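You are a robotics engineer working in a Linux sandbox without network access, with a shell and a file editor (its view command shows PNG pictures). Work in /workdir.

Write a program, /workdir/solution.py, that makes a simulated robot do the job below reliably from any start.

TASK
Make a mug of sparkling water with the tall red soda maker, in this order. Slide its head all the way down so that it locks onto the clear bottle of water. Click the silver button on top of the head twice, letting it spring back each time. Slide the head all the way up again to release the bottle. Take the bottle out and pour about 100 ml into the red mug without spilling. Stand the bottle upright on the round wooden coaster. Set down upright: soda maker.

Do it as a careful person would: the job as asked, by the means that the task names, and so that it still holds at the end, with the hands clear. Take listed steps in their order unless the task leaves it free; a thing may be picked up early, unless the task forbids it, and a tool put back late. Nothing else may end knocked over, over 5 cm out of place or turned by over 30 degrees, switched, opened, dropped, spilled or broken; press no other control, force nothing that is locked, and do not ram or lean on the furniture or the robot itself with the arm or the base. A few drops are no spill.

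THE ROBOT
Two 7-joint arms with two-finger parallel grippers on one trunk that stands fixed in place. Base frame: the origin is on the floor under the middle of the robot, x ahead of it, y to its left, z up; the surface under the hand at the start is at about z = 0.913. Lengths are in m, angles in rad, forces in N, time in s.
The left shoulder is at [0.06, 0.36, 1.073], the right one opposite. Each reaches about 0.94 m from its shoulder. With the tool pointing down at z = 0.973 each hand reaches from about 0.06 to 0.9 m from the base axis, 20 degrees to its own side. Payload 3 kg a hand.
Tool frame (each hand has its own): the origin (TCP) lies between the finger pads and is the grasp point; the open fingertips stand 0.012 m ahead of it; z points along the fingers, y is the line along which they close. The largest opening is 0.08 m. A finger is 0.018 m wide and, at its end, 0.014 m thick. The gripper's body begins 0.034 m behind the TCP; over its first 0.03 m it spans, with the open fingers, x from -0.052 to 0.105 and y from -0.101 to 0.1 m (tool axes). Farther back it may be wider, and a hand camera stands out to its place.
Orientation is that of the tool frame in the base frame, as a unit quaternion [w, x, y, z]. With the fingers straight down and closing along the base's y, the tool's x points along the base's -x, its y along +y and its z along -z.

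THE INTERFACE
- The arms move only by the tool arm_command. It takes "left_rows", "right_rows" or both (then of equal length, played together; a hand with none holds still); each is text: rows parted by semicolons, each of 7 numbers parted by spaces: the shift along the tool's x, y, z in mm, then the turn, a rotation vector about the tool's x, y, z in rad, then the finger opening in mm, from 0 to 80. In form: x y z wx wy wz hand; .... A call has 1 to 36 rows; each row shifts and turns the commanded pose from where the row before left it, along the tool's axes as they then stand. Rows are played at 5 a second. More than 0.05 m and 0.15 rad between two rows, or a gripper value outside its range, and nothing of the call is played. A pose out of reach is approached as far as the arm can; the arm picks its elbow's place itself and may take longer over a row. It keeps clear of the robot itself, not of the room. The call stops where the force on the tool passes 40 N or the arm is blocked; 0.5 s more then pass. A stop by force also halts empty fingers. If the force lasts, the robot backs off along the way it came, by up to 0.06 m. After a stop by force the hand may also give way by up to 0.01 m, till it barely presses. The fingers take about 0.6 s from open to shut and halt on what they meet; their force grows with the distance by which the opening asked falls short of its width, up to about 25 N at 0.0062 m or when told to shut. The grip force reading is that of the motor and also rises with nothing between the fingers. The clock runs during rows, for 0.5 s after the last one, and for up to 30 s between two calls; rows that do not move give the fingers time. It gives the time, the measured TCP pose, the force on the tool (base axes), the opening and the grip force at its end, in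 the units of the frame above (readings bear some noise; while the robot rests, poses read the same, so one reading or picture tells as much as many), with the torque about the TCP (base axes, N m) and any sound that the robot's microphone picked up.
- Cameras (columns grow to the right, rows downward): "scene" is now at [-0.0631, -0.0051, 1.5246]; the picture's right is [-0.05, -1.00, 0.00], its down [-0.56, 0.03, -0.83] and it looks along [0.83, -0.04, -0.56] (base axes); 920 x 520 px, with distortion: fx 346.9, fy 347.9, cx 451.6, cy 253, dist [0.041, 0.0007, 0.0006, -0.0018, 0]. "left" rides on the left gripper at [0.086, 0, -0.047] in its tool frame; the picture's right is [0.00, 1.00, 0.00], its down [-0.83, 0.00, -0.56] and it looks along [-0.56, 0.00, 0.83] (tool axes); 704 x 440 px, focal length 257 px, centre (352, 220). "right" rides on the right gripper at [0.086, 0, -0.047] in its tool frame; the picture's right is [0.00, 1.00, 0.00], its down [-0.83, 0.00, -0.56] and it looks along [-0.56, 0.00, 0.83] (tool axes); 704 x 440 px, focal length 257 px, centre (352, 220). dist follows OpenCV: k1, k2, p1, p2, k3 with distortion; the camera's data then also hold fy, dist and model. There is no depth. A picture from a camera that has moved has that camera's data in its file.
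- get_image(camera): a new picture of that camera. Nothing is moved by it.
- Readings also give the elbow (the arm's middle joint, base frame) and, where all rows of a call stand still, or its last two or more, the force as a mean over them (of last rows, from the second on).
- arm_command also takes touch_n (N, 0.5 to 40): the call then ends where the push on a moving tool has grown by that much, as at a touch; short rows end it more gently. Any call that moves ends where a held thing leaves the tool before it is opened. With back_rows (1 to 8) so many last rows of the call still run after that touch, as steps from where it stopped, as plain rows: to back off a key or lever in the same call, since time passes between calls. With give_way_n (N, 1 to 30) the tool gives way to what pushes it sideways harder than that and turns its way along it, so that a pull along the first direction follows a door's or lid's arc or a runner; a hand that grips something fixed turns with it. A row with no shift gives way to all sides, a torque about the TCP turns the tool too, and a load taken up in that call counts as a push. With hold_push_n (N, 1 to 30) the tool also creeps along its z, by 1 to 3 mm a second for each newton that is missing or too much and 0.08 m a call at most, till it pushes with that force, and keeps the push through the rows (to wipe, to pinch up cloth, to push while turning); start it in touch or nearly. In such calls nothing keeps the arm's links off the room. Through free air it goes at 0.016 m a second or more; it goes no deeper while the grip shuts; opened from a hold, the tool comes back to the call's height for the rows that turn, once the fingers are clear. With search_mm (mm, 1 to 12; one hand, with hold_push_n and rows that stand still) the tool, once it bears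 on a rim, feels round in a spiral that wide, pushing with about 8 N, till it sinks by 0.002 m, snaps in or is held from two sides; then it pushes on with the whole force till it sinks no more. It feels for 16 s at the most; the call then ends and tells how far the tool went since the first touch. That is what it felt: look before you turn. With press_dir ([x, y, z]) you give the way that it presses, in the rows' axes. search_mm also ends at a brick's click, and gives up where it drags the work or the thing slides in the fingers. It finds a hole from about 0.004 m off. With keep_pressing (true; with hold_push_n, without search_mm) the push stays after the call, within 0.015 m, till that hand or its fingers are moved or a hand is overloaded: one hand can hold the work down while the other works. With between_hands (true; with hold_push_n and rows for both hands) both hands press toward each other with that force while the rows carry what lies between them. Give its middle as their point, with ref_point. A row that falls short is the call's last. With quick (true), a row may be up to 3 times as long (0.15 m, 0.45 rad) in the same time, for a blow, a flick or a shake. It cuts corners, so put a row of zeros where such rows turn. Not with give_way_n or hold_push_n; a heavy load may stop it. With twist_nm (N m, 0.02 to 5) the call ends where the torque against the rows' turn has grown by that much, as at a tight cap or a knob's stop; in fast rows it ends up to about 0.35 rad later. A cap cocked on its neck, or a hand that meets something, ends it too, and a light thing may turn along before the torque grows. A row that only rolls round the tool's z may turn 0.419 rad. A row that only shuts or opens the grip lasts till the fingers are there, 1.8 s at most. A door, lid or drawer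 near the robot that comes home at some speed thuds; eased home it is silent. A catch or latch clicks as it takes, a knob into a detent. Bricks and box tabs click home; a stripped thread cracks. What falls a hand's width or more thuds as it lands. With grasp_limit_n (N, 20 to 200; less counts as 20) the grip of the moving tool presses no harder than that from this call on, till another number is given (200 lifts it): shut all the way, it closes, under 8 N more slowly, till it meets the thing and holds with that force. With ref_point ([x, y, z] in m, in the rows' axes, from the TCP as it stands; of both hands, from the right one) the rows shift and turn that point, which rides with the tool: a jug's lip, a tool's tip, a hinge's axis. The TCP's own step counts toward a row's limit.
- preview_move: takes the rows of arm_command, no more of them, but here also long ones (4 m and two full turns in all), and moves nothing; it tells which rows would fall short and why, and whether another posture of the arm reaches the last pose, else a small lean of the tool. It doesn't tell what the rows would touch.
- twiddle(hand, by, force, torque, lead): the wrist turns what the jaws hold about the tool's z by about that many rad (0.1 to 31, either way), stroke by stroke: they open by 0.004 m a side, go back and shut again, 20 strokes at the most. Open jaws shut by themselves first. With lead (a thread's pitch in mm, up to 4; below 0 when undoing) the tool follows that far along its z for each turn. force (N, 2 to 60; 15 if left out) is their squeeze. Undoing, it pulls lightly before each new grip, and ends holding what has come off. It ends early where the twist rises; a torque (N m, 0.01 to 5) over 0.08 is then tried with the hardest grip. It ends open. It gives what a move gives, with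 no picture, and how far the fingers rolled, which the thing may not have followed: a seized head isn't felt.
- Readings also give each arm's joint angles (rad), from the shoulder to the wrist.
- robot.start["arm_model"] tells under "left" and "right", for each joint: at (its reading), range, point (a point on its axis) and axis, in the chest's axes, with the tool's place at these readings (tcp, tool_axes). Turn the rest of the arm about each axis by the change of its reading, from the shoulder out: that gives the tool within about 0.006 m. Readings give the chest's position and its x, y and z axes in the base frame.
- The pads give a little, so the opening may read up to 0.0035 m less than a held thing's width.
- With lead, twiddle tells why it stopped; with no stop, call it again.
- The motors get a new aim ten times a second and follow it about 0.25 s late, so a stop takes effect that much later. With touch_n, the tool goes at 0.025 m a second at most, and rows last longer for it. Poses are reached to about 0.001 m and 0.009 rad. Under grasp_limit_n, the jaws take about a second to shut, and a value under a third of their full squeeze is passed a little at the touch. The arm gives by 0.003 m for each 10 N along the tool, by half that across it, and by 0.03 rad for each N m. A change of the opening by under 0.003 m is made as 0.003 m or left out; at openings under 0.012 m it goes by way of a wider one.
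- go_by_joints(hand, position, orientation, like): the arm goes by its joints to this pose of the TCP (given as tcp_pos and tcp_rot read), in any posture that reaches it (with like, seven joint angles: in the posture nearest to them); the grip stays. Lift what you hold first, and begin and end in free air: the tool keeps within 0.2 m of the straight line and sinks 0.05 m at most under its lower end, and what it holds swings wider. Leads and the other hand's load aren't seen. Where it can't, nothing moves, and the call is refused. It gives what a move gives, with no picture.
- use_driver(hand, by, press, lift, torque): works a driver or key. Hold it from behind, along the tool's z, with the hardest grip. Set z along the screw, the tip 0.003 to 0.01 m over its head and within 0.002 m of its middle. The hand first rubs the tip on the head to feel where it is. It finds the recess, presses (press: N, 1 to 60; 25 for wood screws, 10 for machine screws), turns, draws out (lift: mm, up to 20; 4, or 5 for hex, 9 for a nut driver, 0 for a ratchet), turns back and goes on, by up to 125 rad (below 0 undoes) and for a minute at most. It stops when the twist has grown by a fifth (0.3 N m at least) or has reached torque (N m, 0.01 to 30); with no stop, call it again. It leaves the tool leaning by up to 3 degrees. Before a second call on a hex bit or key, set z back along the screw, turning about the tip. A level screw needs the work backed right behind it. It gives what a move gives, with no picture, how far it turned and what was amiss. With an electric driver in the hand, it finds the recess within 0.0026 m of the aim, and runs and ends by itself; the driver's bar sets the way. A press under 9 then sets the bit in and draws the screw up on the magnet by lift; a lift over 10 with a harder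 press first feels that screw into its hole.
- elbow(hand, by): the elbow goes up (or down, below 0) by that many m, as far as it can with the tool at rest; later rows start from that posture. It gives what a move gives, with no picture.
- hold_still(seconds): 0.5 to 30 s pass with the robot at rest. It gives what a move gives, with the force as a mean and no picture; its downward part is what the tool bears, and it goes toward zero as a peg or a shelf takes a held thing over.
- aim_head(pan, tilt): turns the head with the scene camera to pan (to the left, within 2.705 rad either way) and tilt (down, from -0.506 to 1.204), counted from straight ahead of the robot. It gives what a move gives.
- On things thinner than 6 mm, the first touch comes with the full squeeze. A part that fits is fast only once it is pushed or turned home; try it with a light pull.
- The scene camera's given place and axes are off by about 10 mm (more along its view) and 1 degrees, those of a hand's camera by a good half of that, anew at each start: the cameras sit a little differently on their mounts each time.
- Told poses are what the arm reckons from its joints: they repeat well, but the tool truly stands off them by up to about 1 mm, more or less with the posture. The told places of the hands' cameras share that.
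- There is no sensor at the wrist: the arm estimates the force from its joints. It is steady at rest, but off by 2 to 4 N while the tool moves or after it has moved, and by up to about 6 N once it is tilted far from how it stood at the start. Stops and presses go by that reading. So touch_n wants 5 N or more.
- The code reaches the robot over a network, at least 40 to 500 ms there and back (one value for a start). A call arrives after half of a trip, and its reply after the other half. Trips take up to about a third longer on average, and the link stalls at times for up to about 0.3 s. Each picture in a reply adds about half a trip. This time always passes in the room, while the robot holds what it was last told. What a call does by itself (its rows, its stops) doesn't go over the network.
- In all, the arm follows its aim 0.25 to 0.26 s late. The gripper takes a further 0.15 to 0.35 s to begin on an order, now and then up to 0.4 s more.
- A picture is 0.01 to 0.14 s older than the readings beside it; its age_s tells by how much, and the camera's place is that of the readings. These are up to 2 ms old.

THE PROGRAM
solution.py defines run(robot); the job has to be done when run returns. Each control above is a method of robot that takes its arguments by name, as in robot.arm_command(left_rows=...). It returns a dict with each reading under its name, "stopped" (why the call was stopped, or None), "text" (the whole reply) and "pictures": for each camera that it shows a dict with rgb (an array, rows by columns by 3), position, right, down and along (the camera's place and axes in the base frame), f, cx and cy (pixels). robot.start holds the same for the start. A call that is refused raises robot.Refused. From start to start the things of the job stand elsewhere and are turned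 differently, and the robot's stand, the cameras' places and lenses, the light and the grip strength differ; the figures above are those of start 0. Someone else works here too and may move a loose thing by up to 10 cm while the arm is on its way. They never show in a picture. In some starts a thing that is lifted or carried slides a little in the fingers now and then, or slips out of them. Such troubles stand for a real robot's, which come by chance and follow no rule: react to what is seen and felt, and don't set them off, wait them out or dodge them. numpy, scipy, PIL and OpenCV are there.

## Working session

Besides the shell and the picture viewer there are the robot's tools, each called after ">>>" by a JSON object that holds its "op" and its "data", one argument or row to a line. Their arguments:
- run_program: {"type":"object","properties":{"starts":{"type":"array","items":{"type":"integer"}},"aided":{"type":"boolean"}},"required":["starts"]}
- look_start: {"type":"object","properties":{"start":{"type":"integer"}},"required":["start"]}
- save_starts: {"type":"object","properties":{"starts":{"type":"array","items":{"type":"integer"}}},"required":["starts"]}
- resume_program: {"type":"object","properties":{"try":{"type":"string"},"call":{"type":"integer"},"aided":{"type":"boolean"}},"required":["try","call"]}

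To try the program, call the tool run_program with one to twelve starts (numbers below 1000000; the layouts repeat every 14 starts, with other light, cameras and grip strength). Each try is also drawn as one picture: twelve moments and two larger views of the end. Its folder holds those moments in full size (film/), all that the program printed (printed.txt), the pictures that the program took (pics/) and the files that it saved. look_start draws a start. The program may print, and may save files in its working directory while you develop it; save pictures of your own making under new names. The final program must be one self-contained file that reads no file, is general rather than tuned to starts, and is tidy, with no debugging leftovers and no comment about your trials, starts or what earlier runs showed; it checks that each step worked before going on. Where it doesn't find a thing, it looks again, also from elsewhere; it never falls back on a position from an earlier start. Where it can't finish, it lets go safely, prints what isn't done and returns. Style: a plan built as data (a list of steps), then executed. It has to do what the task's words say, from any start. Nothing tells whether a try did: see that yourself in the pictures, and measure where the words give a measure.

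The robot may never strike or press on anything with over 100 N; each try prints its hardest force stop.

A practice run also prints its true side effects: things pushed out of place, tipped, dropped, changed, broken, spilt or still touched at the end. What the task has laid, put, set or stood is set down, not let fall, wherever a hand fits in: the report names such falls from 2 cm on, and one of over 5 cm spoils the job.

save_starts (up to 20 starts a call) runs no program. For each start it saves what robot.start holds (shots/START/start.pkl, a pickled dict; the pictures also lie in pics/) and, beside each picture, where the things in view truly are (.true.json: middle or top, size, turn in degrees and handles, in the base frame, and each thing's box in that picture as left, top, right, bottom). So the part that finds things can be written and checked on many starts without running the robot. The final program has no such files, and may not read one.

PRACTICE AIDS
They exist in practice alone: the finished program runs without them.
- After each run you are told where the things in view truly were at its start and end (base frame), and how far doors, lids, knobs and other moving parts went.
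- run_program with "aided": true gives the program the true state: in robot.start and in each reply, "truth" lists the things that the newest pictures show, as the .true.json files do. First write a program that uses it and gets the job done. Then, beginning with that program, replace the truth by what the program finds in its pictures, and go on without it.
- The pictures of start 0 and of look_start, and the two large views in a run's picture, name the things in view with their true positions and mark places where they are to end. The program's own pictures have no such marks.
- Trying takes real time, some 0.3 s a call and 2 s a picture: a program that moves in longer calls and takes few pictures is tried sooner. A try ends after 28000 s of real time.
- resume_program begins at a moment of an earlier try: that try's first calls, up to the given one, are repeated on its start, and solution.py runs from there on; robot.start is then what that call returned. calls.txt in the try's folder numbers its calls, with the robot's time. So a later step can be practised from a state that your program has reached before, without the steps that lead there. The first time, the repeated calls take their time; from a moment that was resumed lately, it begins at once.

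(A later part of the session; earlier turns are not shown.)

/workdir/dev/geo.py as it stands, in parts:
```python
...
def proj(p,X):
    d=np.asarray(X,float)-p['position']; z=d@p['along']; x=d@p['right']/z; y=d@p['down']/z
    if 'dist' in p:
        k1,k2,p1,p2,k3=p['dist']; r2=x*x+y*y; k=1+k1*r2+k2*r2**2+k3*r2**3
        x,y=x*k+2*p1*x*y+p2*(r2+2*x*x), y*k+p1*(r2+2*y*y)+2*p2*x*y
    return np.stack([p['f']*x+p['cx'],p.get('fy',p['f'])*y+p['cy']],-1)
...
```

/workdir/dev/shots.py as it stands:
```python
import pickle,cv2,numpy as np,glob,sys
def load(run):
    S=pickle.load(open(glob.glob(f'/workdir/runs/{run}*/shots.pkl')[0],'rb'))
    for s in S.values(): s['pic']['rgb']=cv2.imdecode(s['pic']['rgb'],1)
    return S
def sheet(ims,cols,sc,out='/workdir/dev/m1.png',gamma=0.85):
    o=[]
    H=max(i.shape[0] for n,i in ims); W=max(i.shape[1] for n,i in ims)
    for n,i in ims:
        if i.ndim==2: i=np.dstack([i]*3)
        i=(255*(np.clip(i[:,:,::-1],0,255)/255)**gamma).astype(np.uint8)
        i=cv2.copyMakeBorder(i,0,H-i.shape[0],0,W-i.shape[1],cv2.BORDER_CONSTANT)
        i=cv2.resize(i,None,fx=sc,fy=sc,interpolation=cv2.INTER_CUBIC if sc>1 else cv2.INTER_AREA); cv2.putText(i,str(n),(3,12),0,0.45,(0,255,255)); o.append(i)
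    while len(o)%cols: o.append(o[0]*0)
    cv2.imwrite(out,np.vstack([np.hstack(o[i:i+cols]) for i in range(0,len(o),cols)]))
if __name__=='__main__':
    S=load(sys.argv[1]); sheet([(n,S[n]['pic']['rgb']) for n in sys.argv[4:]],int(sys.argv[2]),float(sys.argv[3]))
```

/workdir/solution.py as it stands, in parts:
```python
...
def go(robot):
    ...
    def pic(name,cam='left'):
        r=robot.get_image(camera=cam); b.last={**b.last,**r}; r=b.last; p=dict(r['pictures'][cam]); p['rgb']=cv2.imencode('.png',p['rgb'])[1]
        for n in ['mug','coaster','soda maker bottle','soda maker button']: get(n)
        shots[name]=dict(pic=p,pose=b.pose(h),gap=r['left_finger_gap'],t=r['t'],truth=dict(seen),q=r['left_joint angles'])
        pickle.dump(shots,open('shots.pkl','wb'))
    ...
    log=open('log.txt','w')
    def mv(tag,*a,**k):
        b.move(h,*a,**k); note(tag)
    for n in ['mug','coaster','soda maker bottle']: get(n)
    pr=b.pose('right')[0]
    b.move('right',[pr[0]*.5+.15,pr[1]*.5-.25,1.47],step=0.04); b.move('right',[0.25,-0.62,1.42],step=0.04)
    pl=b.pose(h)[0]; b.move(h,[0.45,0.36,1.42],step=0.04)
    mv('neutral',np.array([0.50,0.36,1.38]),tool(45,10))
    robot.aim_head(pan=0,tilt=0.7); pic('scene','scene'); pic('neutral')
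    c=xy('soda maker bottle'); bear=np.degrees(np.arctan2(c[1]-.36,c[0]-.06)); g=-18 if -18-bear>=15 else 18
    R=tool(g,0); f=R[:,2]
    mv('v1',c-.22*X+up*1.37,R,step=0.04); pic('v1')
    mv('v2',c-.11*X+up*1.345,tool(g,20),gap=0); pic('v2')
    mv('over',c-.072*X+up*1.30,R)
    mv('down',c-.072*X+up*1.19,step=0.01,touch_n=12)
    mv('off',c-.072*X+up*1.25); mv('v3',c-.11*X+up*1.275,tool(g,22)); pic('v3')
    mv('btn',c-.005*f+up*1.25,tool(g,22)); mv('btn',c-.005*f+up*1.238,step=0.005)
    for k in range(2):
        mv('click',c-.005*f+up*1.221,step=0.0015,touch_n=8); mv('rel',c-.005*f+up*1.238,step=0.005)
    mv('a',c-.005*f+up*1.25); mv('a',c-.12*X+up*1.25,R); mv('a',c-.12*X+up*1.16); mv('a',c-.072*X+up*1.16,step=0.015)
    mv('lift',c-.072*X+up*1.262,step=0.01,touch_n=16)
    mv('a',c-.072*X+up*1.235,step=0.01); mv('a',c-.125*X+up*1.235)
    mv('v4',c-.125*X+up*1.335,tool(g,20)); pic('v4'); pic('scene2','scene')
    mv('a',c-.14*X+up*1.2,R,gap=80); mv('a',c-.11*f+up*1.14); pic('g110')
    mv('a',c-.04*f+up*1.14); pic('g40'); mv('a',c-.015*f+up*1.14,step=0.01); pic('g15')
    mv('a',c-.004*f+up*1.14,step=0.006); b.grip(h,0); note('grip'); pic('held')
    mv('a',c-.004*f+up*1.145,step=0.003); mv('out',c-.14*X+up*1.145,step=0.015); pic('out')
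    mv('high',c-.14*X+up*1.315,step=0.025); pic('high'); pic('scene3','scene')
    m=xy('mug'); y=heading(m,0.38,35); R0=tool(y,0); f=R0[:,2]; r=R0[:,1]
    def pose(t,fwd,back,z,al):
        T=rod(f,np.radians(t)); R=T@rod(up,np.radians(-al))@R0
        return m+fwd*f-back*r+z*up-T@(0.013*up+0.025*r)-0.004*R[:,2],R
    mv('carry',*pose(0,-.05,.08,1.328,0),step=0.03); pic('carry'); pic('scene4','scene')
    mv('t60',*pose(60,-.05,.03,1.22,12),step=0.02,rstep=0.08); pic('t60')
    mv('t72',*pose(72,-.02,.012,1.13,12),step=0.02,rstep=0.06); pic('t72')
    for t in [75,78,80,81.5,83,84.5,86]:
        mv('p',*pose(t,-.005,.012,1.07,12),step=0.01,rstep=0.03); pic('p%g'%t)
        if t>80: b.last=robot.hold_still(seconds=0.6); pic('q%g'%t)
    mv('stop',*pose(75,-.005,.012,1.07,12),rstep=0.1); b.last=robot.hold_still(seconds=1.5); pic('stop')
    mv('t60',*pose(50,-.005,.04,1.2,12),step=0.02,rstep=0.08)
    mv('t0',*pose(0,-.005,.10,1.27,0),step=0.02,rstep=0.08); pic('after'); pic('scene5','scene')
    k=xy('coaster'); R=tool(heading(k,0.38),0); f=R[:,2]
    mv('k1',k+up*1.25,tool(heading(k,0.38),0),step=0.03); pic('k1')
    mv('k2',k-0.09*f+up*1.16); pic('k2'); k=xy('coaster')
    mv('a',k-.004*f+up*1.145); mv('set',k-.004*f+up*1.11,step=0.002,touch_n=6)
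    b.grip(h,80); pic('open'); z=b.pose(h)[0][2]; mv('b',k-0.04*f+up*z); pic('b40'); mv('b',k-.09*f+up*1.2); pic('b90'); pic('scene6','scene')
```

View /workdir/dev/m1.png

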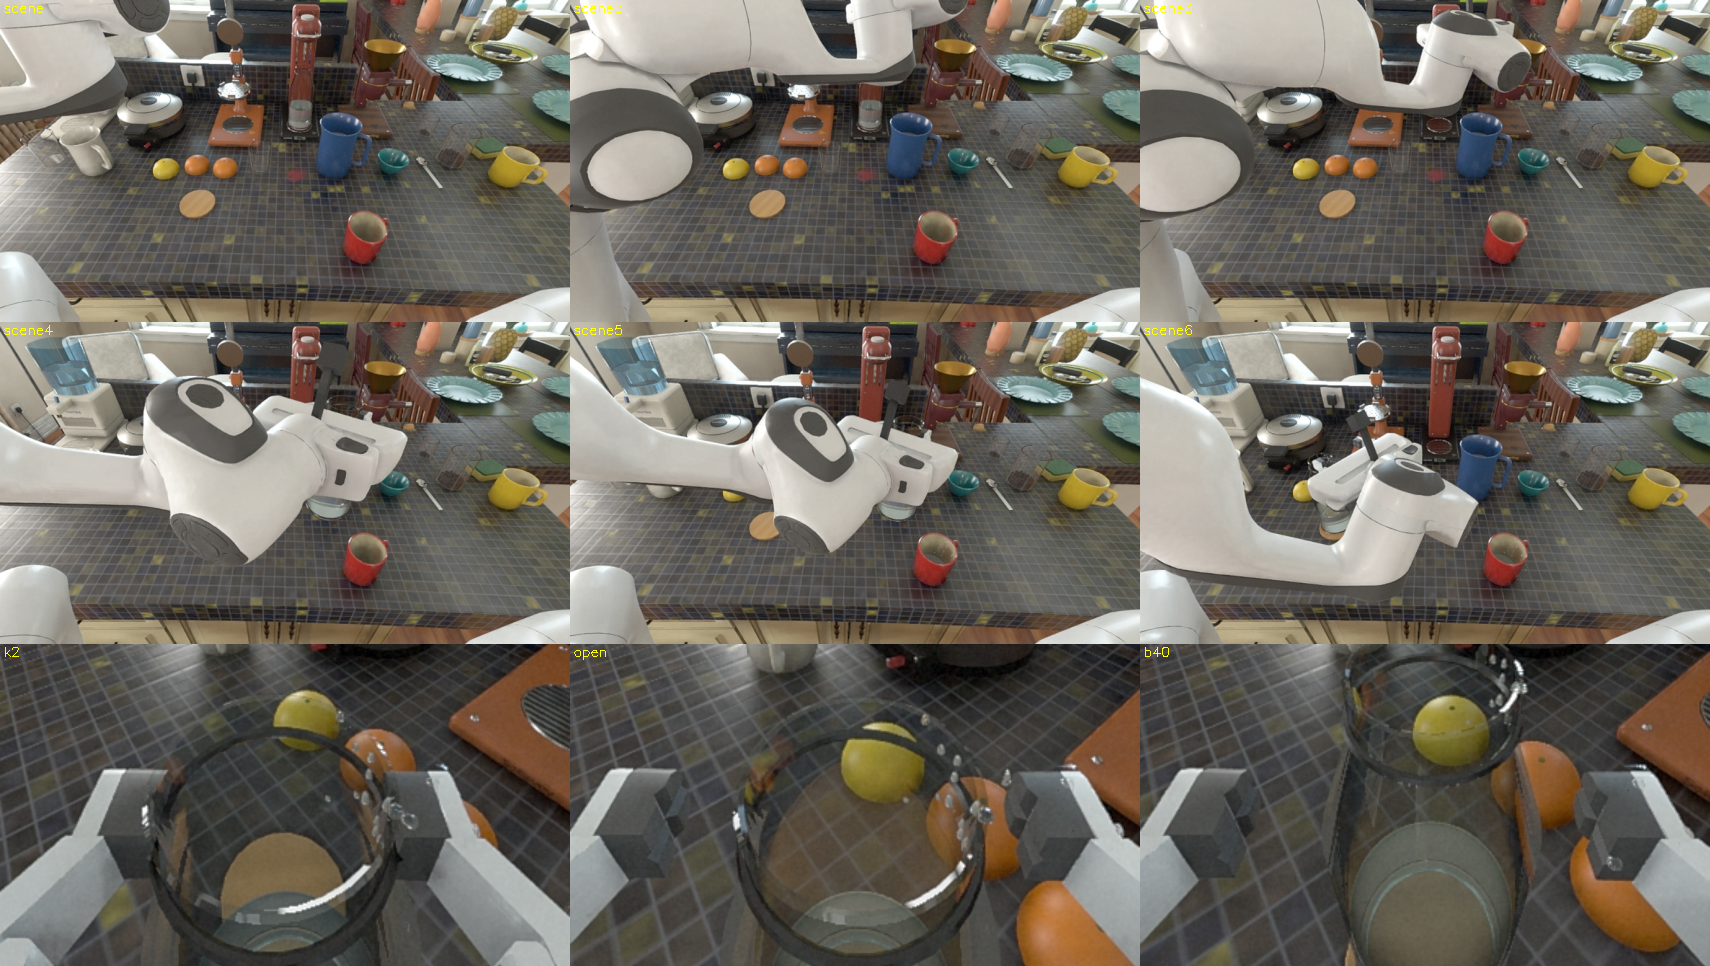

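```bash
cd /workdir; python - <<'EOF'
s=open('solution.py').read()
s=s.replace("    mv('off',","    G=b.pose(h)[0][2]-0.058\n    mv('off',")
s=s.replace("up*1.14)","up*G)").replace("up*1.14,","up*G,")
s=s.replace("mv('a',c-.004*f+up*1.145,step=0.003); mv('out',c-.14*X+up*1.145","mv('a',c-.004*f+up*(G+.005),step=0.003); mv('out',c-.14*X+up*(G+.005)")
s=s.replace("pose(t,-.005,.012,1.07,12)","pose(t,-.010,.016,1.07,12)").replace("pose(75,-.005,.012,1.07,12)","pose(75,-.010,.016,1.07,12)")
s=s.replace("pose(60,-.05,.03,1.22,12)","pose(60,-.075,.03,1.22,12)").replace("pose(72,-.02,.012,1.13,12)","pose(72,-.035,.016,1.13,12)")
s=s.replace("[75,78,80,81.5,83,84.5,86]","[75,78,80,81.5,83,84.5,86,87]")
s=s.replace("mv('b',k-.09*f+up*1.2); pic('b90')","mv('b',k-.10*f+up*z); pic('b100')")
s=s.replace("tilt=0.7","tilt=0.65").replace("; pic('scene2','scene')","").replace("; pic('scene4','scene')","").replace("; pic('scene5','scene')","").replace("pic('out')","")
open('solution.py','w').write(s)
EOF
```

```text
(no output)
```

>>> {"op": "run_program", "data": {
  "starts": [16,17,18,19,20,21,22,23,24,25,26,27],
  "aided": true
}}

```text
start 16: the program ran to its end; ended at 136 s after 97 calls; force stops 0; side effects: none; picture: runs/018_start16/film.png
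truly, at the start (base frame, m): soda maker head middle [0.786, 0.03, 1.266], slid to 0.0 (shut 0.0, open 0.083); soda maker button middle [0.78, 0.03, 1.297], slid to -0.0 (shut 0.0, open 0.004); soda maker bottle middle [0.78, 0.03, 1.043], turned -90.0 degrees; mug middle [0.246, -0.196, 0.961], turned -107.0 degrees; coaster middle [0.433, 0.327, 0.916], turned -115.0 degrees
truly, at the end (base frame, m): soda maker head middle [0.786, 0.029, 1.266], slid to 0.0 (shut 0.0, open 0.083); soda maker button middle [0.78, 0.029, 1.297], slid to -0.0 (shut 0.0, open 0.004); soda maker bottle middle [0.435, 0.327, 1.029], turned -37.0 degrees; mug middle [0.246, -0.196, 0.961], turned -107.0 degrees; coaster middle [0.433, 0.327, 0.916], turned -115.0 degrees; orange half middle [0.55, 0.27, 0.931], turned -90.0 degrees; press glass middle [0.56, 0.16, 0.956], turned -90.0 degrees; orange half middle [0.56, 0.36, 0.931], turned -90.0 degrees; lemon half middle [0.54, 0.45, 0.931], turned -90.0 degrees; water pitcher middle [0.564, -0.087, 0.998], turned -110.0 degrees; waffle iron switch middle [0.634, 0.539, 0.935], turned to 0.0 degrees (shut 0.0, open 38.0); citrus press middle [0.79, 0.26, 1.039], turned -90.0 degrees
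truly, parts that move: soda maker head slides from 0 (shut) to 83 (open) mm: 0 at the start, 0 to 83 on the way, 0 at the end; soda maker button slides from 0 (shut) to 4 (open) mm: -0 at the start, -0 to 3.7 on the way, -0 at the end; citrus press lever turns from -75 (shut) to 0 (open) degrees: -75 at the start, -75 to -75 on the way, -75 at the end; coffee mill crank turns from 0 (shut) to 360 (open) degrees: -0 at the start, -0 to -0 on the way, -0 at the end; waffle iron switch turns from 0 (shut) to 38 (open) degrees: 0 at the start, 0 to 0 on the way, 0 at the end; waffle iron lid turns from 0 (shut) to 100 (open) degrees: -0 at the start, -0 to -0 on the way, -0 at the end

start 17: the program ran to its end; ended at 110 s after 97 calls; force stops 0; side effects: none; picture: runs/018_start17/film.png
truly, at the start (base frame, m): soda maker head middle [0.786, 0.23, 1.266], slid to 0.0 (shut 0.0, open 0.083); soda maker button middle [0.78, 0.23, 1.297], slid to -0.0 (shut 0.0, open 0.004); soda maker bottle middle [0.78, 0.23, 1.043], turned -90.0 degrees; mug middle [0.392, 0.078, 0.961], turned 169.0 degrees; coaster middle [0.431, 0.328, 0.916], turned 172.0 degrees; mug middle [0.529, -0.393, 0.961], turned -130.0 degrees; coffee bean jar middle [0.62, -0.26, 0.973], turned -90.0 degrees; sponge middle [0.67, -0.4, 0.929]; coffee mill crank middle [0.81, -0.148, 1.038], turned to -0.0 degrees (shut 0.0, open 360.0); ground coffee glass middle [0.76, -0.23, 0.951], turned -90.0 degrees; teaspoon middle [0.558, -0.17, 0.918], turned -82.0 degrees; coffee mill hopper middle [0.81, -0.02, 1.171], turned -90.0 degrees
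truly, at the end (base frame, m): soda maker head middle [0.786, 0.23, 1.266], slid to 0.0 (shut 0.0, open 0.083); soda maker button middle [0.78, 0.23, 1.297], slid to -0.0 (shut 0.0, open 0.004); soda maker bottle middle [0.435, 0.337, 1.029], turned -37.0 degrees; mug middle [0.392, 0.078, 0.961], turned 169.0 degrees; coaster middle [0.431, 0.328, 0.916], turned 172.0 degrees; water pitcher middle [0.564, 0.113, 0.998], turned -110.0 degrees; press glass middle [0.56, 0.36, 0.956], turned -90.0 degrees; orange half middle [0.55, 0.47, 0.931], turned -90.0 degrees; grounds cup middle [0.57, -0.05, 0.938], turned -90.0 degrees; orange half middle [0.56, 0.56, 0.931], turned -90.0 degrees
truly, parts that move: soda maker head slides from 0 (shut) to 83 (open) mm: 0 at the start, 0 to 83 on the way, 0 at the end; soda maker button slides from 0 (shut) to 4 (open) mm: -0 at the start, -0 to 3.9 on the way, -0 at the end; coffee mill crank turns from 0 (shut) to 360 (open) degrees: -0 at the start, -0 to -0 on the way, -0 at the end; citrus press lever turns from -75 (shut) to 0 (open) degrees: -75 at the start, -75 to -75 on the way, -75 at the end

start 18: the program ran to its end; ended at 124 s after 97 calls; force stops 0; side effects: none; picture: runs/018_start18/film.png
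truly, at the start (base frame, m): soda maker head middle [0.836, -0.02, 1.266], slid to 0.0 (shut 0.0, open 0.083); soda maker button middle [0.83, -0.02, 1.297], slid to -0.0 (shut 0.0, open 0.004); soda maker bottle middle [0.83, -0.02, 1.043], turned -90.0 degrees; mug middle [0.34, -0.337, 0.961], turned -67.0 degrees; coaster middle [0.363, 0.103, 0.916], turned -95.0 degrees
truly, at the end (base frame, m): soda maker head middle [0.836, -0.02, 1.266], slid to 0.0 (shut 0.0, open 0.083); soda maker button middle [0.83, -0.02, 1.297], slid to -0.0 (shut 0.0, open 0.004); soda maker bottle middle [0.371, 0.108, 1.029], turned -79.0 degrees; mug middle [0.34, -0.337, 0.961], turned -67.0 degrees; coaster middle [0.363, 0.103, 0.916], turned -95.0 degrees; press glass middle [0.61, 0.11, 0.956], turned -90.0 degrees; water pitcher middle [0.614, -0.137, 0.998], turned -110.0 degrees; orange half middle [0.6, 0.22, 0.931], turned -90.0 degrees
truly, parts that move: soda maker head slides from 0 (shut) to 83 (open) mm: 0 at the start, 0 to 83 on the way, 0 at the end; soda maker button slides from 0 (shut) to 4 (open) mm: -0 at the start, -0 to 3.6 on the way, -0 at the end; citrus press lever turns from -75 (shut) to 0 (open) degrees: -75 at the start, -75 to -75 on the way, -75 at the end; coffee mill crank turns from 0 (shut) to 360 (open) degrees: -0 at the start, -0 to -0 on the way, -0 at the end

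start 19: the program ran to its end; ended at 122 s after 97 calls; force stops 0; side effects: none; picture: runs/018_start19/film.png
truly, at the start (base frame, m): soda maker head middle [0.786, -0.07, 1.266], slid to 0.0 (shut 0.0, open 0.083); soda maker button middle [0.78, -0.07, 1.297], slid to -0.0 (shut 0.0, open 0.004); soda maker bottle middle [0.78, -0.07, 1.043], turned -90.0 degrees; mug middle [0.303, -0.231, 0.961], turned 175.0 degrees; coaster middle [0.254, -0.019, 0.916], turned -155.0 degrees; citrus press lever middle [0.822, 0.16, 1.316], turned to -75.0 degrees (shut -75.0, open 0.0); waffle iron lid middle [0.768, 0.46, 0.995], turned to -0.0 degrees (shut 0.0, open 100.0); lemon half middle [0.54, 0.35, 0.931], turned -90.0 degrees; waffle iron switch middle [0.634, 0.439, 0.935], turned to 0.0 degrees (shut 0.0, open 38.0); batter jug middle [0.54, 0.544, 0.973], turned -120.0 degrees; orange half middle [0.56, 0.26, 0.931], turned -90.0 degrees; orange half middle [0.55, 0.17, 0.931], turned -90.0 degrees; waffle iron middle [0.771, 0.46, 0.945], turned -90.0 degrees
truly, at the end (base frame, m): soda maker head middle [0.786, -0.07, 1.266], slid to 0.0 (shut 0.0, open 0.083); soda maker button middle [0.78, -0.07, 1.297], slid to -0.0 (shut 0.0, open 0.004); soda maker bottle middle [0.256, -0.019, 1.029], turned -108.0 degrees; mug middle [0.303, -0.231, 0.961], turned 175.0 degrees; coaster middle [0.254, -0.019, 0.916], turned -155.0 degrees
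truly, parts that move: soda maker head slides from 0 (shut) to 83 (open) mm: 0 at the start, 0 to 83 on the way, 0 at the end; soda maker button slides from 0 (shut) to 4 (open) mm: -0 at the start, -0 to 4 on the way, -0 at the end; citrus press lever turns from -75 (shut) to 0 (open) degrees: -75 at the start, -75 to -75 on the way, -75 at the end; waffle iron lid turns from 0 (shut) to 100 (open) degrees: -0 at the start, -0 to -0 on the way, -0 at the end; waffle iron switch turns from 0 (shut) to 38 (open) degrees: 0 at the start, 0 to 0 on the way, 0 at the end; coffee mill crank turns from 0 (shut) to 360 (open) degrees: -0 at the start, -0 to -0 on the way, -0 at the end

start 20: the program ran to its end; ended at 125 s after 97 calls; force stops 0; side effects: none; picture: runs/018_start20/film.png
truly, at the start (base frame, m): soda maker head middle [0.786, -0.17, 1.266], slid to 0.0 (shut 0.0, open 0.083); soda maker button middle [0.78, -0.17, 1.297], slid to -0.0 (shut 0.0, open 0.004); soda maker bottle middle [0.78, -0.17, 1.043], turned -90.0 degrees; mug middle [0.387, -0.292, 0.961], turned 166.0 degrees; coaster middle [0.382, 0.167, 0.916], turned 177.0 degrees; batter jug middle [0.54, 0.444, 0.973], turned -120.0 degrees; waffle iron lid middle [0.768, 0.36, 0.995], turned to -0.0 degrees (shut 0.0, open 100.0); waffle iron switch middle [0.634, 0.339, 0.935], turned to 0.0 degrees (shut 0.0, open 38.0); citrus press lever middle [0.822, 0.06, 1.316], turned to -75.0 degrees (shut -75.0, open 0.0); lemon half middle [0.54, 0.25, 0.931], turned -90.0 degrees; water filter tap middle [0.774, 0.63, 1.094], turned to -0.0 degrees (shut 0.0, open 38.0); waffle iron middle [0.771, 0.36, 0.945], turned -90.0 degrees; water glass middle [0.57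, 0.6, 0.963], turned -90.0 degrees; orange half middle [0.56, 0.16, 0.931], turned -90.0 degrees; filter tank middle [0.883, 0.63, 1.158], turned -90.0 degrees
truly, at the end (base frame, m): soda maker head middle [0.786, -0.17, 1.266], slid to 0.0001 (shut 0.0, open 0.083); soda maker button middle [0.78, -0.17, 1.297], slid to -0.0 (shut 0.0, open 0.004); soda maker bottle middle [0.396, 0.159, 1.029], turned -19.0 degrees; mug middle [0.387, -0.292, 0.961], turned 166.0 degrees; coaster middle [0.382, 0.167, 0.916], turned 177.0 degrees; orange half middle [0.55, 0.07, 0.931], turned -90.0 degrees; orange half middle [0.56, 0.16, 0.931], turned -90.0 degrees; press glass middle [0.56, -0.04, 0.956], turned -90.0 degrees; lemon half middle [0.54, 0.25, 0.931], turned -90.0 degrees
truly, parts that move: soda maker head slides from 0 (shut) to 83 (open) mm: 0 at the start, 0 to 83 on the way, 0.1 at the end; soda maker button slides from 0 (shut) to 4 (open) mm: -0 at the start, -0 to 3.5 on the way, -0 at the end; waffle iron lid turns from 0 (shut) to 100 (open) degrees: -0 at the start, -0 to -0 on the way, -0 at the end; waffle iron switch turns from 0 (shut) to 38 (open) degrees: 0 at the start, 0 to 0 on the way, 0 at the end; citrus press lever turns from -75 (shut) to 0 (open) degrees: -75 at the start, -75 to -75 on the way, -75 at the end; water filter tap turns from 0 (shut) to 38 (open) degrees: -0 at the start, -0 to -0 on the way, -0 at the end; coffee mill crank turns from 0 (shut) to 360 (open) degrees: -0 at the start, -0 to -0 on the way, -0 at the end

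start 21: the program ran to its end; ended at 147 s after 97 calls; force stops 0; side effects: none; picture: runs/018_start21/film.png
truly, at the start (base frame, m): soda maker head middle [0.786, -0.07, 1.266], slid to 0.0 (shut 0.0, open 0.083); soda maker button middle [0.78, -0.07, 1.297], slid to -0.0 (shut 0.0, open 0.004); soda maker bottle middle [0.78, -0.07, 1.043], turned -90.0 degrees; mug middle [0.272, -0.131, 0.961], turned 152.0 degrees; coaster middle [0.331, 0.146, 0.916], turned -98.0 degrees
truly, at the end (base frame, m): soda maker head middle [0.786, -0.071, 1.266], slid to 0.0001 (shut 0.0, open 0.083); soda maker button middle [0.78, -0.071, 1.297], slid to -0.0 (shut 0.0, open 0.004); soda maker bottle middle [0.331, 0.146, 1.029], turned -63.0 degrees; mug middle [0.272, -0.131, 0.961], turned 152.0 degrees; coaster middle [0.331, 0.146, 0.916], turned -98.0 degrees; press glass middle [0.56, 0.06, 0.956], turned -90.0 degrees; orange half middle [0.55, 0.17, 0.931], turned -90.0 degrees; orange half middle [0.56, 0.26, 0.931], turned -90.0 degrees; water pitcher middle [0.564, -0.187, 0.998], turned -110.0 degrees; lemon half middle [0.54, 0.35, 0.931], turned -90.0 degrees
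truly, parts that move: soda maker head slides from 0 (shut) to 83 (open) mm: 0 at the start, 0 to 83 on the way, 0.1 at the end; soda maker button slides from 0 (shut) to 4 (open) mm: -0 at the start, -0 to 3.6 on the way, -0 at the end; citrus press lever turns from -75 (shut) to 0 (open) degrees: -75 at the start, -75 to -75 on the way, -75 at the end; coffee mill crank turns from 0 (shut) to 360 (open) degrees: -0 at the start, -0 to -0 on the way, -0 at the end

start 22: the program ran to its end; ended at 116 s after 97 calls; force stops 0; side effects: none; picture: runs/018_start22/film.png
truly, at the start (base frame, m): soda maker head middle [0.786, 0.03, 1.266], slid to 0.0 (shut 0.0, open 0.083); soda maker button middle [0.78, 0.03, 1.297], slid to -0.0 (shut 0.0, open 0.004); soda maker bottle middle [0.78, 0.03, 1.043], turned -90.0 degrees; mug middle [0.261, -0.131, 0.961], turned -75.0 degrees; coaster middle [0.301, 0.347, 0.916], turned 151.0 degrees; coffee mill hopper middle [0.81, -0.22, 1.171], turned -90.0 degrees; coffee mill crank middle [0.81, -0.348, 1.038], turned to -0.0 degrees (shut 0.0, open 360.0); coffee bean jar middle [0.62, -0.46, 0.973], turned -90.0 degrees; grounds cup middle [0.57, -0.25, 0.938], turned -90.0 degrees; teaspoon middle [0.558, -0.37, 0.918], turned -82.0 degrees; ground coffee glass middle [0.76, -0.43, 0.951], turned -90.0 degrees; mug middle [0.529, -0.593, 0.961], turned -130.0 degrees; water pitcher middle [0.564, -0.087, 0.998], turned -110.0 degrees; coffee mill middle [0.83, -0.227, 1.029], turned -90.0 degrees
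truly, at the end (base frame, m): soda maker head middle [0.786, 0.03, 1.266], slid to 0.0 (shut 0.0, open 0.083); soda maker button middle [0.78, 0.03, 1.297], slid to -0.0 (shut 0.0, open 0.004); soda maker bottle middle [0.303, 0.346, 1.029], turned 5.0 degrees; mug middle [0.261, -0.131, 0.961], turned -75.0 degrees; coaster middle [0.301, 0.347, 0.916], turned 151.0 degrees; orange half middle [0.55, 0.27, 0.931], turned -90.0 degrees; press glass middle [0.56, 0.16, 0.956], turned -90.0 degrees; orange half middle [0.56, 0.36, 0.931], turned -90.0 degrees; lemon half middle [0.54, 0.45, 0.931], turned -90.0 degrees; water pitcher middle [0.564, -0.087, 0.998], turned -110.0 degrees
truly, parts that move: soda maker head slides from 0 (shut) to 83 (open) mm: 0 at the start, 0 to 83 on the way, 0 at the end; soda maker button slides from 0 (shut) to 4 (open) mm: -0 at the start, -0 to 3.6 on the way, -0 at the end; coffee mill crank turns from 0 (shut) to 360 (open) degrees: -0 at the start, -0 to -0 on the way, -0 at the end; citrus press lever turns from -75 (shut) to 0 (open) degrees: -75 at the start, -75 to -75 on the way, -75 at the end; waffle iron switch turns from 0 (shut) to 38 (open) degrees: 0 at the start, 0 to 0 on the way, 0 at the end

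start 23: the program ran to its end; ended at 124 s after 97 calls; force stops 0; side effects: none; picture: runs/018_start23/film.png
truly, at the start (base frame, m): soda maker head middle [0.786, -0.17, 1.266], slid to 0.0 (shut 0.0, open 0.083); soda maker button middle [0.78, -0.17, 1.297], slid to -0.0 (shut 0.0, open 0.004); soda maker bottle middle [0.78, -0.17, 1.043], turned -90.0 degrees; mug middle [0.423, -0.115, 0.961], turned 158.0 degrees; coaster middle [0.283, 0.101, 0.916], turned 97.0 degrees; batter jug middle [0.54, 0.444, 0.973], turned -120.0 degrees; waffle iron lid middle [0.768, 0.36, 0.995], turned to -0.0 degrees (shut 0.0, open 100.0); waffle iron switch middle [0.634, 0.339, 0.935], turned to 0.0 degrees (shut 0.0, open 38.0); citrus press lever middle [0.822, 0.06, 1.316], turned to -75.0 degrees (shut -75.0, open 0.0); lemon half middle [0.54, 0.25, 0.931], turned -90.0 degrees; water filter tap middle [0.774, 0.63, 1.094], turned to -0.0 degrees (shut 0.0, open 38.0); waffle iron middle [0.771, 0.36, 0.945], turned -90.0 degrees; water glass middle [0.57, 0.6, 0.963], turned -90.0 degrees; orange half middle [0.56, 0.16, 0.931], turned -90.0 degrees; filter tank middle [0.883, 0.63, 1.158], turned -90.0 degrees
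truly, at the end (base frame, m): soda maker head middle [0.786, -0.17, 1.266], slid to 0.0 (shut 0.0, open 0.083); soda maker button middle [0.78, -0.17, 1.297], slid to -0.0 (shut 0.0, open 0.004); soda maker bottle middle [0.283, 0.101, 1.029], turned -38.0 degrees; mug middle [0.423, -0.115, 0.961], turned 158.0 degrees; coaster middle [0.283, 0.101, 0.916], turned 97.0 degrees; orange half middle [0.55, 0.07, 0.931], turned -90.0 degrees; press glass middle [0.56, -0.04, 0.956], turned -90.0 degrees; orange half middle [0.56, 0.16, 0.931], turned -90.0 degrees; lemon half middle [0.54, 0.25, 0.931], turned -90.0 degrees
truly, parts that move: soda maker head slides from 0 (shut) to 83 (open) mm: 0 at the start, 0 to 83 on the way, 0 at the end; soda maker button slides from 0 (shut) to 4 (open) mm: -0 at the start, -0 to 3.6 on the way, -0 at the end; waffle iron lid turns from 0 (shut) to 100 (open) degrees: -0 at the start, -0 to -0 on the way, -0 at the end; waffle iron switch turns from 0 (shut) to 38 (open) degrees: 0 at the start, 0 to 0 on the way, 0 at the end; citrus press lever turns from -75 (shut) to 0 (open) degrees: -75 at the start, -75 to -75 on the way, -75 at the end; water filter tap turns from 0 (shut) to 38 (open) degrees: -0 at the start, -0 to -0 on the way, -0 at the end; coffee mill crank turns from 0 (shut) to 360 (open) degrees: -0 at the start, -0 to -0 on the way, -0 at the end

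start 24: the program ran to its end; ended at 113 s after 97 calls; force stops 0; side effects: none; picture: runs/018_start24/film.png
truly, at the start (base frame, m): soda maker head middle [0.836, -0.02, 1.266], slid to 0.0 (shut 0.0, open 0.083); soda maker button middle [0.83, -0.02, 1.297], slid to -0.0 (shut 0.0, open 0.004); soda maker bottle middle [0.83, -0.02, 1.043], turned -90.0 degrees; mug middle [0.316, -0.279, 0.961], turned -77.0 degrees; coaster middle [0.398, 0.217, 0.916], turned -148.0 degrees
truly, at the end (base frame, m): soda maker head middle [0.836, -0.02, 1.266], slid to 0.0 (shut 0.0, open 0.083); soda maker button middle [0.83, -0.02, 1.297], slid to -0.0 (shut 0.0, open 0.004); soda maker bottle middle [0.401, 0.216, 1.029], turned -54.0 degrees; mug middle [0.316, -0.279, 0.961], turned -77.0 degrees; coaster middle [0.398, 0.217, 0.916], turned -148.0 degrees; press glass middle [0.61, 0.11, 0.956], turned -90.0 degrees; orange half middle [0.6, 0.22, 0.931], turned -90.0 degrees; orange half middle [0.61, 0.31, 0.931], turned -90.0 degrees; water pitcher middle [0.614, -0.137, 0.998], turned -110.0 degrees; lemon half middle [0.59, 0.4, 0.931], turned -90.0 degrees
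truly, parts that move: soda maker head slides from 0 (shut) to 83 (open) mm: 0 at the start, 0 to 83 on the way, 0 at the end; soda maker button slides from 0 (shut) to 4 (open) mm: -0 at the start, -0 to 3.6 on the way, -0 at the end; citrus press lever turns from -75 (shut) to 0 (open) degrees: -75 at the start, -75 to -75 on the way, -75 at the end; coffee mill crank turns from 0 (shut) to 360 (open) degrees: -0 at the start, -0 to -0 on the way, -0 at the end; waffle iron switch turns from 0 (shut) to 38 (open) degrees: 0 at the start, 0 to 0 on the way, 0 at the end

start 25: the program ran to its end; ended at 117 s after 97 calls; force stops 0; side effects: none; picture: runs/018_start25/film.png
truly, at the start (base frame, m): soda maker head middle [0.786, -0.17, 1.266], slid to 0.0 (shut 0.0, open 0.083); soda maker button middle [0.78, -0.17, 1.297], slid to -0.0 (shut 0.0, open 0.004); soda maker bottle middle [0.78, -0.17, 1.043], turned -90.0 degrees; mug middle [0.302, -0.307, 0.961], turned -159.0 degrees; coaster middle [0.405, 0.044, 0.916], turned -162.0 degrees; batter jug middle [0.54, 0.444, 0.973], turned -120.0 degrees; waffle iron lid middle [0.768, 0.36, 0.995], turned to -0.0 degrees (shut 0.0, open 100.0); waffle iron switch middle [0.634, 0.339, 0.935], turned to 0.0 degrees (shut 0.0, open 38.0); citrus press lever middle [0.822, 0.06, 1.316], turned to -75.0 degrees (shut -75.0, open 0.0); lemon half middle [0.54, 0.25, 0.931], turned -90.0 degrees; water filter tap middle [0.774, 0.63, 1.094], turned to -0.0 degrees (shut 0.0, open 38.0); waffle iron middle [0.771, 0.36, 0.945], turned -90.0 degrees; water glass middle [0.57, 0.6, 0.963], turned -90.0 degrees; orange half middle [0.56, 0.16, 0.931], turned -90.0 degrees; filter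 tank middle [0.883, 0.63, 1.158], turned -90.0 degrees
truly, at the end (base frame, m): soda maker head middle [0.786, -0.17, 1.266], slid to 0.0 (shut 0.0, open 0.083); soda maker button middle [0.78, -0.17, 1.297], slid to -0.0 (shut 0.0, open 0.004); soda maker bottle middle [0.418, 0.048, 1.029], turned -62.0 degrees; mug middle [0.302, -0.307, 0.961], turned -159.0 degrees; coaster middle [0.405, 0.044, 0.916], turned -162.0 degrees; orange half middle [0.55, 0.07, 0.931], turned -90.0 degrees; press glass middle [0.56, -0.04, 0.956], turned -90.0 degrees; orange half middle [0.56, 0.16, 0.931], turned -90.0 degrees; lemon half middle [0.54, 0.25, 0.931], turned -90.0 degrees; water pitcher middle [0.564, -0.287, 0.998], turned -110.0 degrees
truly, parts that move: soda maker head slides from 0 (shut) to 83 (open) mm: 0 at the start, 0 to 83 on the way, 0 at the end; soda maker button slides from 0 (shut) to 4 (open) mm: -0 at the start, -0 to 3.7 on the way, -0 at the end; waffle iron lid turns from 0 (shut) to 100 (open) degrees: -0 at the start, -0 to -0 on the way, -0 at the end; waffle iron switch turns from 0 (shut) to 38 (open) degrees: 0 at the start, 0 to 0 on the way, 0 at the end; citrus press lever turns from -75 (shut) to 0 (open) degrees: -75 at the start, -75 to -75 on the way, -75 at the end; water filter tap turns from 0 (shut) to 38 (open) degrees: -0 at the start, -0 to -0 on the way, -0 at the end; coffee mill crank turns from 0 (shut) to 360 (open) degrees: -0 at the start, -0 to -0 on the way, -0 at the end

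start 26: the program ran to its end; ended at 143 s after 97 calls; force stops 0; side effects: none; picture: runs/018_start26/film.png
truly, at the start (base frame, m): soda maker head middle [0.786, -0.17, 1.266], slid to 0.0 (shut 0.0, open 0.083); soda maker button middle [0.78, -0.17, 1.297], slid to -0.0 (shut 0.0, open 0.004); soda maker bottle middle [0.78, -0.17, 1.043], turned -90.0 degrees; mug middle [0.418, -0.091, 0.961], turned 0.0 degrees; coaster middle [0.368, 0.04, 0.916], turned 3.0 degrees; batter jug middle [0.541, 0.443, 0.973], turned -120.0 degrees; waffle iron lid middle [0.768, 0.36, 0.995], turned to -0.0 degrees (shut 0.0, open 100.0); waffle iron switch middle [0.634, 0.339, 0.935], turned to 0.0 degrees (shut 0.0, open 38.0); citrus press lever middle [0.822, 0.06, 1.316], turned to -75.0 degrees (shut -75.0, open 0.0); lemon half middle [0.54, 0.25, 0.931], turned -90.0 degrees; water filter tap middle [0.774, 0.63, 1.094], turned to -0.0 degrees (shut 0.0, open 38.0); waffle iron middle [0.772, 0.36, 0.945], turned -90.0 degrees; water glass middle [0.57, 0.6, 0.963], turned -90.0 degrees; orange half middle [0.56, 0.16, 0.931], turned -90.0 degrees; filter tank middle [0.883, 0.63, 1.158], turned -90.0 degrees
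truly, at the end (base frame, m): soda maker head middle [0.786, -0.17, 1.266], slid to 0.0001 (shut 0.0, open 0.083); soda maker button middle [0.78, -0.17, 1.297], slid to -0.0 (shut 0.0, open 0.004); soda maker bottle middle [0.381, 0.032, 1.029], turned -60.0 degrees; mug middle [0.418, -0.091, 0.961], turned 0.0 degrees; coaster middle [0.368, 0.04, 0.916], turned 3.0 degrees; press glass middle [0.56, -0.04, 0.956], turned -90.0 degrees; orange half middle [0.55, 0.07, 0.931], turned -90.0 degrees; orange half middle [0.56, 0.16, 0.931], turned -90.0 degrees; lemon half middle [0.54, 0.25, 0.931], turned -90.0 degrees; water pitcher middle [0.564, -0.287, 0.998], turned -110.0 degrees
truly, parts that move: soda maker head slides from 0 (shut) to 83 (open) mm: 0 at the start, 0 to 83 on the way, 0.1 at the end; soda maker button slides from 0 (shut) to 4 (open) mm: -0 at the start, -0 to 3.5 on the way, -0 at the end; waffle iron lid turns from 0 (shut) to 100 (open) degrees: -0 at the start, -0 to -0 on the way, -0 at the end; waffle iron switch turns from 0 (shut) to 38 (open) degrees: 0 at the start, 0 to 0 on the way, 0 at the end; citrus press lever turns from -75 (shut) to 0 (open) degrees: -75 at the start, -75 to -75 on the way, -75 at the end; water filter tap turns from 0 (shut) to 38 (open) degrees: -0 at the start, -0 to -0 on the way, -0 at the end; coffee mill crank turns from 0 (shut) to 360 (open) degrees: -0 at the start, -0 to -0 on the way, -0 at the end

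start 27: the program ran to its end; ended at 118 s after 97 calls; force stops 0; side effects: none; picture: runs/018_start27/film.png
truly, at the start (base frame, m): soda maker head middle [0.836, 0.08, 1.266], slid to 0.0 (shut 0.0, open 0.083); soda maker button middle [0.83, 0.08, 1.297], slid to -0.0 (shut 0.0, open 0.004); soda maker bottle middle [0.83, 0.08, 1.043], turned -90.0 degrees; mug middle [0.423, -0.173, 0.961], turned 18.0 degrees; coaster middle [0.465, 0.073, 0.916], turned 76.0 degrees; coffee bean jar middle [0.67, -0.41, 0.973], turned -90.0 degrees; coffee mill hopper middle [0.86, -0.17, 1.171], turned -90.0 degrees; mug middle [0.579, -0.543, 0.961], turned -130.0 degrees; teaspoon middle [0.608, -0.32, 0.918], turned -82.0 degrees; coffee mill crank middle [0.86, -0.298, 1.038], turned to -0.0 degrees (shut 0.0, open 360.0); grounds cup middle [0.62, -0.2, 0.938], turned -90.0 degrees; ground coffee glass middle [0.81, -0.38, 0.951], turned -90.0 degrees; sponge middle [0.72, -0.55, 0.929]
truly, at the end (base frame, m): soda maker head middle [0.836, 0.08, 1.266], slid to 0.0 (shut 0.0, open 0.083); soda maker button middle [0.83, 0.08, 1.297], slid to -0.0 (shut 0.0, open 0.004); soda maker bottle middle [0.465, 0.071, 1.029], turned -98.0 degrees; mug middle [0.423, -0.173, 0.961], turned 18.0 degrees; coaster middle [0.465, 0.073, 0.916], turned 76.0 degrees; water pitcher middle [0.614, -0.037, 0.998], turned -110.0 degrees; press glass middle [0.61, 0.21, 0.956], turned -90.0 degrees; orange half middle [0.6, 0.32, 0.931], turned -90.0 degrees; grounds cup middle [0.62, -0.2, 0.938], turned -90.0 degrees
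truly, parts that move: soda maker head slides from 0 (shut) to 83 (open) mm: 0 at the start, 0 to 83 on the way, 0 at the end; soda maker button slides from 0 (shut) to 4 (open) mm: -0 at the start, -0 to 3.7 on the way, -0 at the end; coffee mill crank turns from 0 (shut) to 360 (open) degrees: -0 at the start, -0 to -0 on the way, -0 at the end; citrus press lever turns from -75 (shut) to 0 (open) degrees: -75 at the start, -75 to -75 on the way, -75 at the end
```

```bash
cd /workdir; python - <<'EOF'
import re,glob
for s in range(16,28):
    L=[l.rstrip() for l in open(f'runs/018_start{s}/log.txt')]
    out=[];prev=None;on=False;clicks=0;z={}
    for l in L:
        m=re.match(r'(\S+) (\S+) (\S+) \[(.*?)\] (\S+) (.*)',l); tag=m[1]; v=[int(x) for x in m[4].split(',')]
        clicks+=l.count('heard: click')
        if tag in('down','lift','click','set'): z[tag]=m[3]
        if tag=='grip': on=True
        if on and (prev is None or max(abs(a-b) for a,b in zip(v,prev))>=3): out.append(f'{tag}@{m[2]} {v} {m[5]}'); prev=v
        if tag=='set': on=False
        if 'reach' in l or ('stopped' in l and tag not in z): out.append(l)
    print(s,clicks,*z.values(),' | '.join(out).replace(', ',','))
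EOF
```

```text
16 2 1.1997 1.2278 1.2548 1.1283 grip@68.8 [-100,0,4] 0.0493
17 2 1.1987 1.2273 1.2539 1.1318 grip@58.1 [-97,0,5] 0.05 | t60@95.3 [-102,0,9] 0.0493
18 2 1.1992 1.2274 1.2543 1.139 grip@65.3 [-98,0,4] 0.0498 | carry@75.8 [-104,0,4] 0.0494 | stop@102.3 [-105,4,10] 0.05 | k1@113.8 [-108,0,8] 0.0494
19 2 1.1978 1.2262 1.2533 1.1306 grip@63.9 [-98,1,3] 0.0495 | k1@111.5 [-102,0,3] 0.0495
20 2 1.1996 1.2282 1.2546 1.1369 grip@65.8 [-99,0,4] 0.0497 | out@70.7 [-105,-1,15] 0.0493 | t0@111.2 [-108,0,18] 0.0493 | set@120.6 [-108,1,15] 0.0493
21 2 1.1987 1.2268 1.2539 1.1272 grip@72.4 [-98,0,3] 0.0499
22 2 1.1979 1.2259 1.2531 1.1273 grip@60.8 [-97,0,3] 0.0496
23 2 1.198 1.2262 1.2532 1.1276 grip@65.8 [-98,0,3] 0.0495
24 2 1.1991 1.2276 1.2545 1.1278 grip@60.2 [-99,0,4] 0.0494
25 2 1.1985 1.2268 1.2542 1.131 grip@63.2 [-97,1,6] 0.05 | t60@100.4 [-100,0,11] 0.0493
26 2 1.1977 1.2267 1.253 1.1456 grip@74.2 [-98,0,4] 0.0494 | high@81.9 [-102,-1,4] 0.0494 | carry@86.2 [-108,-1,4] 0.0494 | t72@93.0 [-110,4,7] 0.0498 | p@111.6 [-110,9,14] 0.05 | t0@128.0 [-114,6,13] 0.0496 | a@135.0 [-114,6,10] 0.0496
27 2 1.1993 1.2277 1.2544 1.1329 grip@62.1 [-99,0,4] 0.0494 | carry@71.7 [-104,0,3] 0.0494
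```

```bash
cd /workdir; cat > dev/data.py <<'EOF'
import sys; sys.path.insert(0,'/workdir/dev')
from shots import *
import os
np.set_printoptions(precision=4,suppress=True,linewidth=200)
RUNS={15:'017_start15',**{s:f'018_start{s}' for s in range(16,28)}}
_c={}
def D(s):
    if s not in _c: _c[s]=load(RUNS[s])
    return _c[s]
def T(sh,n): return np.array(sh['truth'][{'c':'soda maker button','b':'soda maker bottle','m':'mug','k':'coaster'}[n]]['centre'])
EOF
python - <<'EOF'
import sys; sys.path.insert(0,'dev')
from data import *
from geo import proj
def col(sh,X):
    u=proj(sh['pic'],np.array(X)).round().astype(int); im=sh['pic']['rgb']; c=np.median(im[u[1]-2:u[1]+3,u[0]-2:u[0]+3].reshape(-1,3),0)
    h=cv2.cvtColor(np.float32(c/255).reshape(1,1,3),cv2.COLOR_RGB2HSV)[0,0]; return '%4d %.2f %3d'%((h[0]+180)%360-180,h[1],h[2]*255)
print('     s.column      s.mug      s.cream     s.coaster    s.orange      s.press     h.button     h.head     h.coaster')
M=[]
for s in RUNS:
    S=D(s); a=S['scene']; c=T(a,'c')*[1,1,0]; m=T(a,'m')*[1,1,0]; k=T(a,'k'); e=m[:2]-a['pic']['position'][:2]; e=np.r_[e/np.linalg.norm(e),0]
    print(s,*[x+' |' for x in [col(a,c+[.05,0,1.11]),col(a,m-.042*e+[0,0,.965]),col(a,m+[0,0,1.008]),col(a,k),col(a,c+[-.23,.24,.94]),col(a,c+[0.06,.27,.935]),col(S['v2'],c+[0,0,1.301]),col(S['v2'],c+[-.035,0,1.28]),col(S['k2'],k+.025*S['k2']['pose'][1][:,2])]])
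    for n,sh in S.items():
        if n in('held','v4','k2','stop'): p,R=sh['pose']; M.append(np.r_[R.T@(sh['pic']['position']-p),R.T@sh['pic']['along'],R.T@sh['pic']['right']])
print(np.mean(M,0),np.std(M,0))
EOF
```

```text
     s.column      s.mug      s.cream     s.coaster    s.orange      s.press     h.button     h.head     h.coaster
15   10 0.68  77 |    2 0.84 120 |   35 0.43  90 |   31 0.55 161 |   25 0.78 175 |   39 0.15  40 |   82 0.05 157 |    7 0.62  87 |   34 0.51  92 |
16    8 0.63  59 |    1 0.86  90 |   34 0.42  62 |   28 0.55 124 |   14 0.34  82 |   19 0.79  89 |   27 0.08 181 |    7 0.60 103 |   32 0.55 104 |
17    9 0.68  81 |    3 0.76 129 |   38 0.34 117 |   30 0.53 173 |   21 0.65 199 |   19 0.76 131 |  179 0.03 181 |    6 0.58 102 |   35 0.45 100 |
18    9 0.52  61 |    2 0.83 132 |   37 0.33 116 |   30 0.53 162 |   22 0.63 183 |   19 0.76 119 |   39 0.05 130 |    8 0.68  69 |   34 0.53  79 |
19    8 0.71  51 |    2 0.86  83 |   41 0.38  53 |   30 0.58 118 |   23 0.70  99 |   17 0.64  91 |   34 0.08 148 |    7 0.71  78 |   34 0.56  97 |
20    9 0.56  54 |    2 0.88  74 |   50 0.36  53 |   31 0.51 129 |   19 0.54 146 |   21 0.80  89 |   28 0.12 156 |    8 0.72  79 |   34 0.55  89 |
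21    9 0.68  82 |    3 0.82 137 |   34 0.47  55 |   31 0.57 181 |   24 0.77 210 |   27 0.29  52 |  179 0.05 204 |    5 0.50 125 |   38 0.43 109 |
22    9 0.65  82 |    2 0.86 111 |   32 0.34 103 |   29 0.50 160 |   21 0.61 168 |   20 0.76 117 |   34 0.10 190 |    7 0.68 100 |   32 0.51 136 |
23    8 0.63  43 |    1 0.90  42 |   39 0.33  45 |   30 0.56 102 |   25 0.82 120 |   20 0.82  77 |   59 0.02 135 |    7 0.68  71 |   34 0.51  82 |
24   12 0.62  63 |    3 0.85 111 |   36 0.35 126 |   31 0.55 157 |   25 0.81 159 |   21 0.66  94 |   39 0.08 187 |    8 0.67 101 |   33 0.52 147 |
25    9 0.60  60 | -120 0.05  22 |    4 0.61 109 |   32 0.52 132 |   25 0.74 152 |   49 0.18  34 |   47 0.04 137 |    7 0.68  74 |   33 0.53  78 |
26   10 0.68  62 |    3 0.89  83 |   39 0.38  94 |   28 0.60 136 |   23 0.83 136 |   20 0.76  94 |   67 0.05 155 |    8 0.68  75 |   37 0.48  84 |
27   10 0.67  60 |    1 0.85  86 |   46 0.28  92 |   31 0.50 137 |   20 0.57 145 |   19 0.74  93 |   90 0.01 156 |    6 0.64  81 |   34 0.49  96 |
[ 0.0863  0.     -0.0473 -0.5623 -0.0003  0.8269 -0.      1.      0.0004] [0.0003 0.0005 0.0005 0.0014 0.0015 0.0009 0.0012 0.     0.0015]
```

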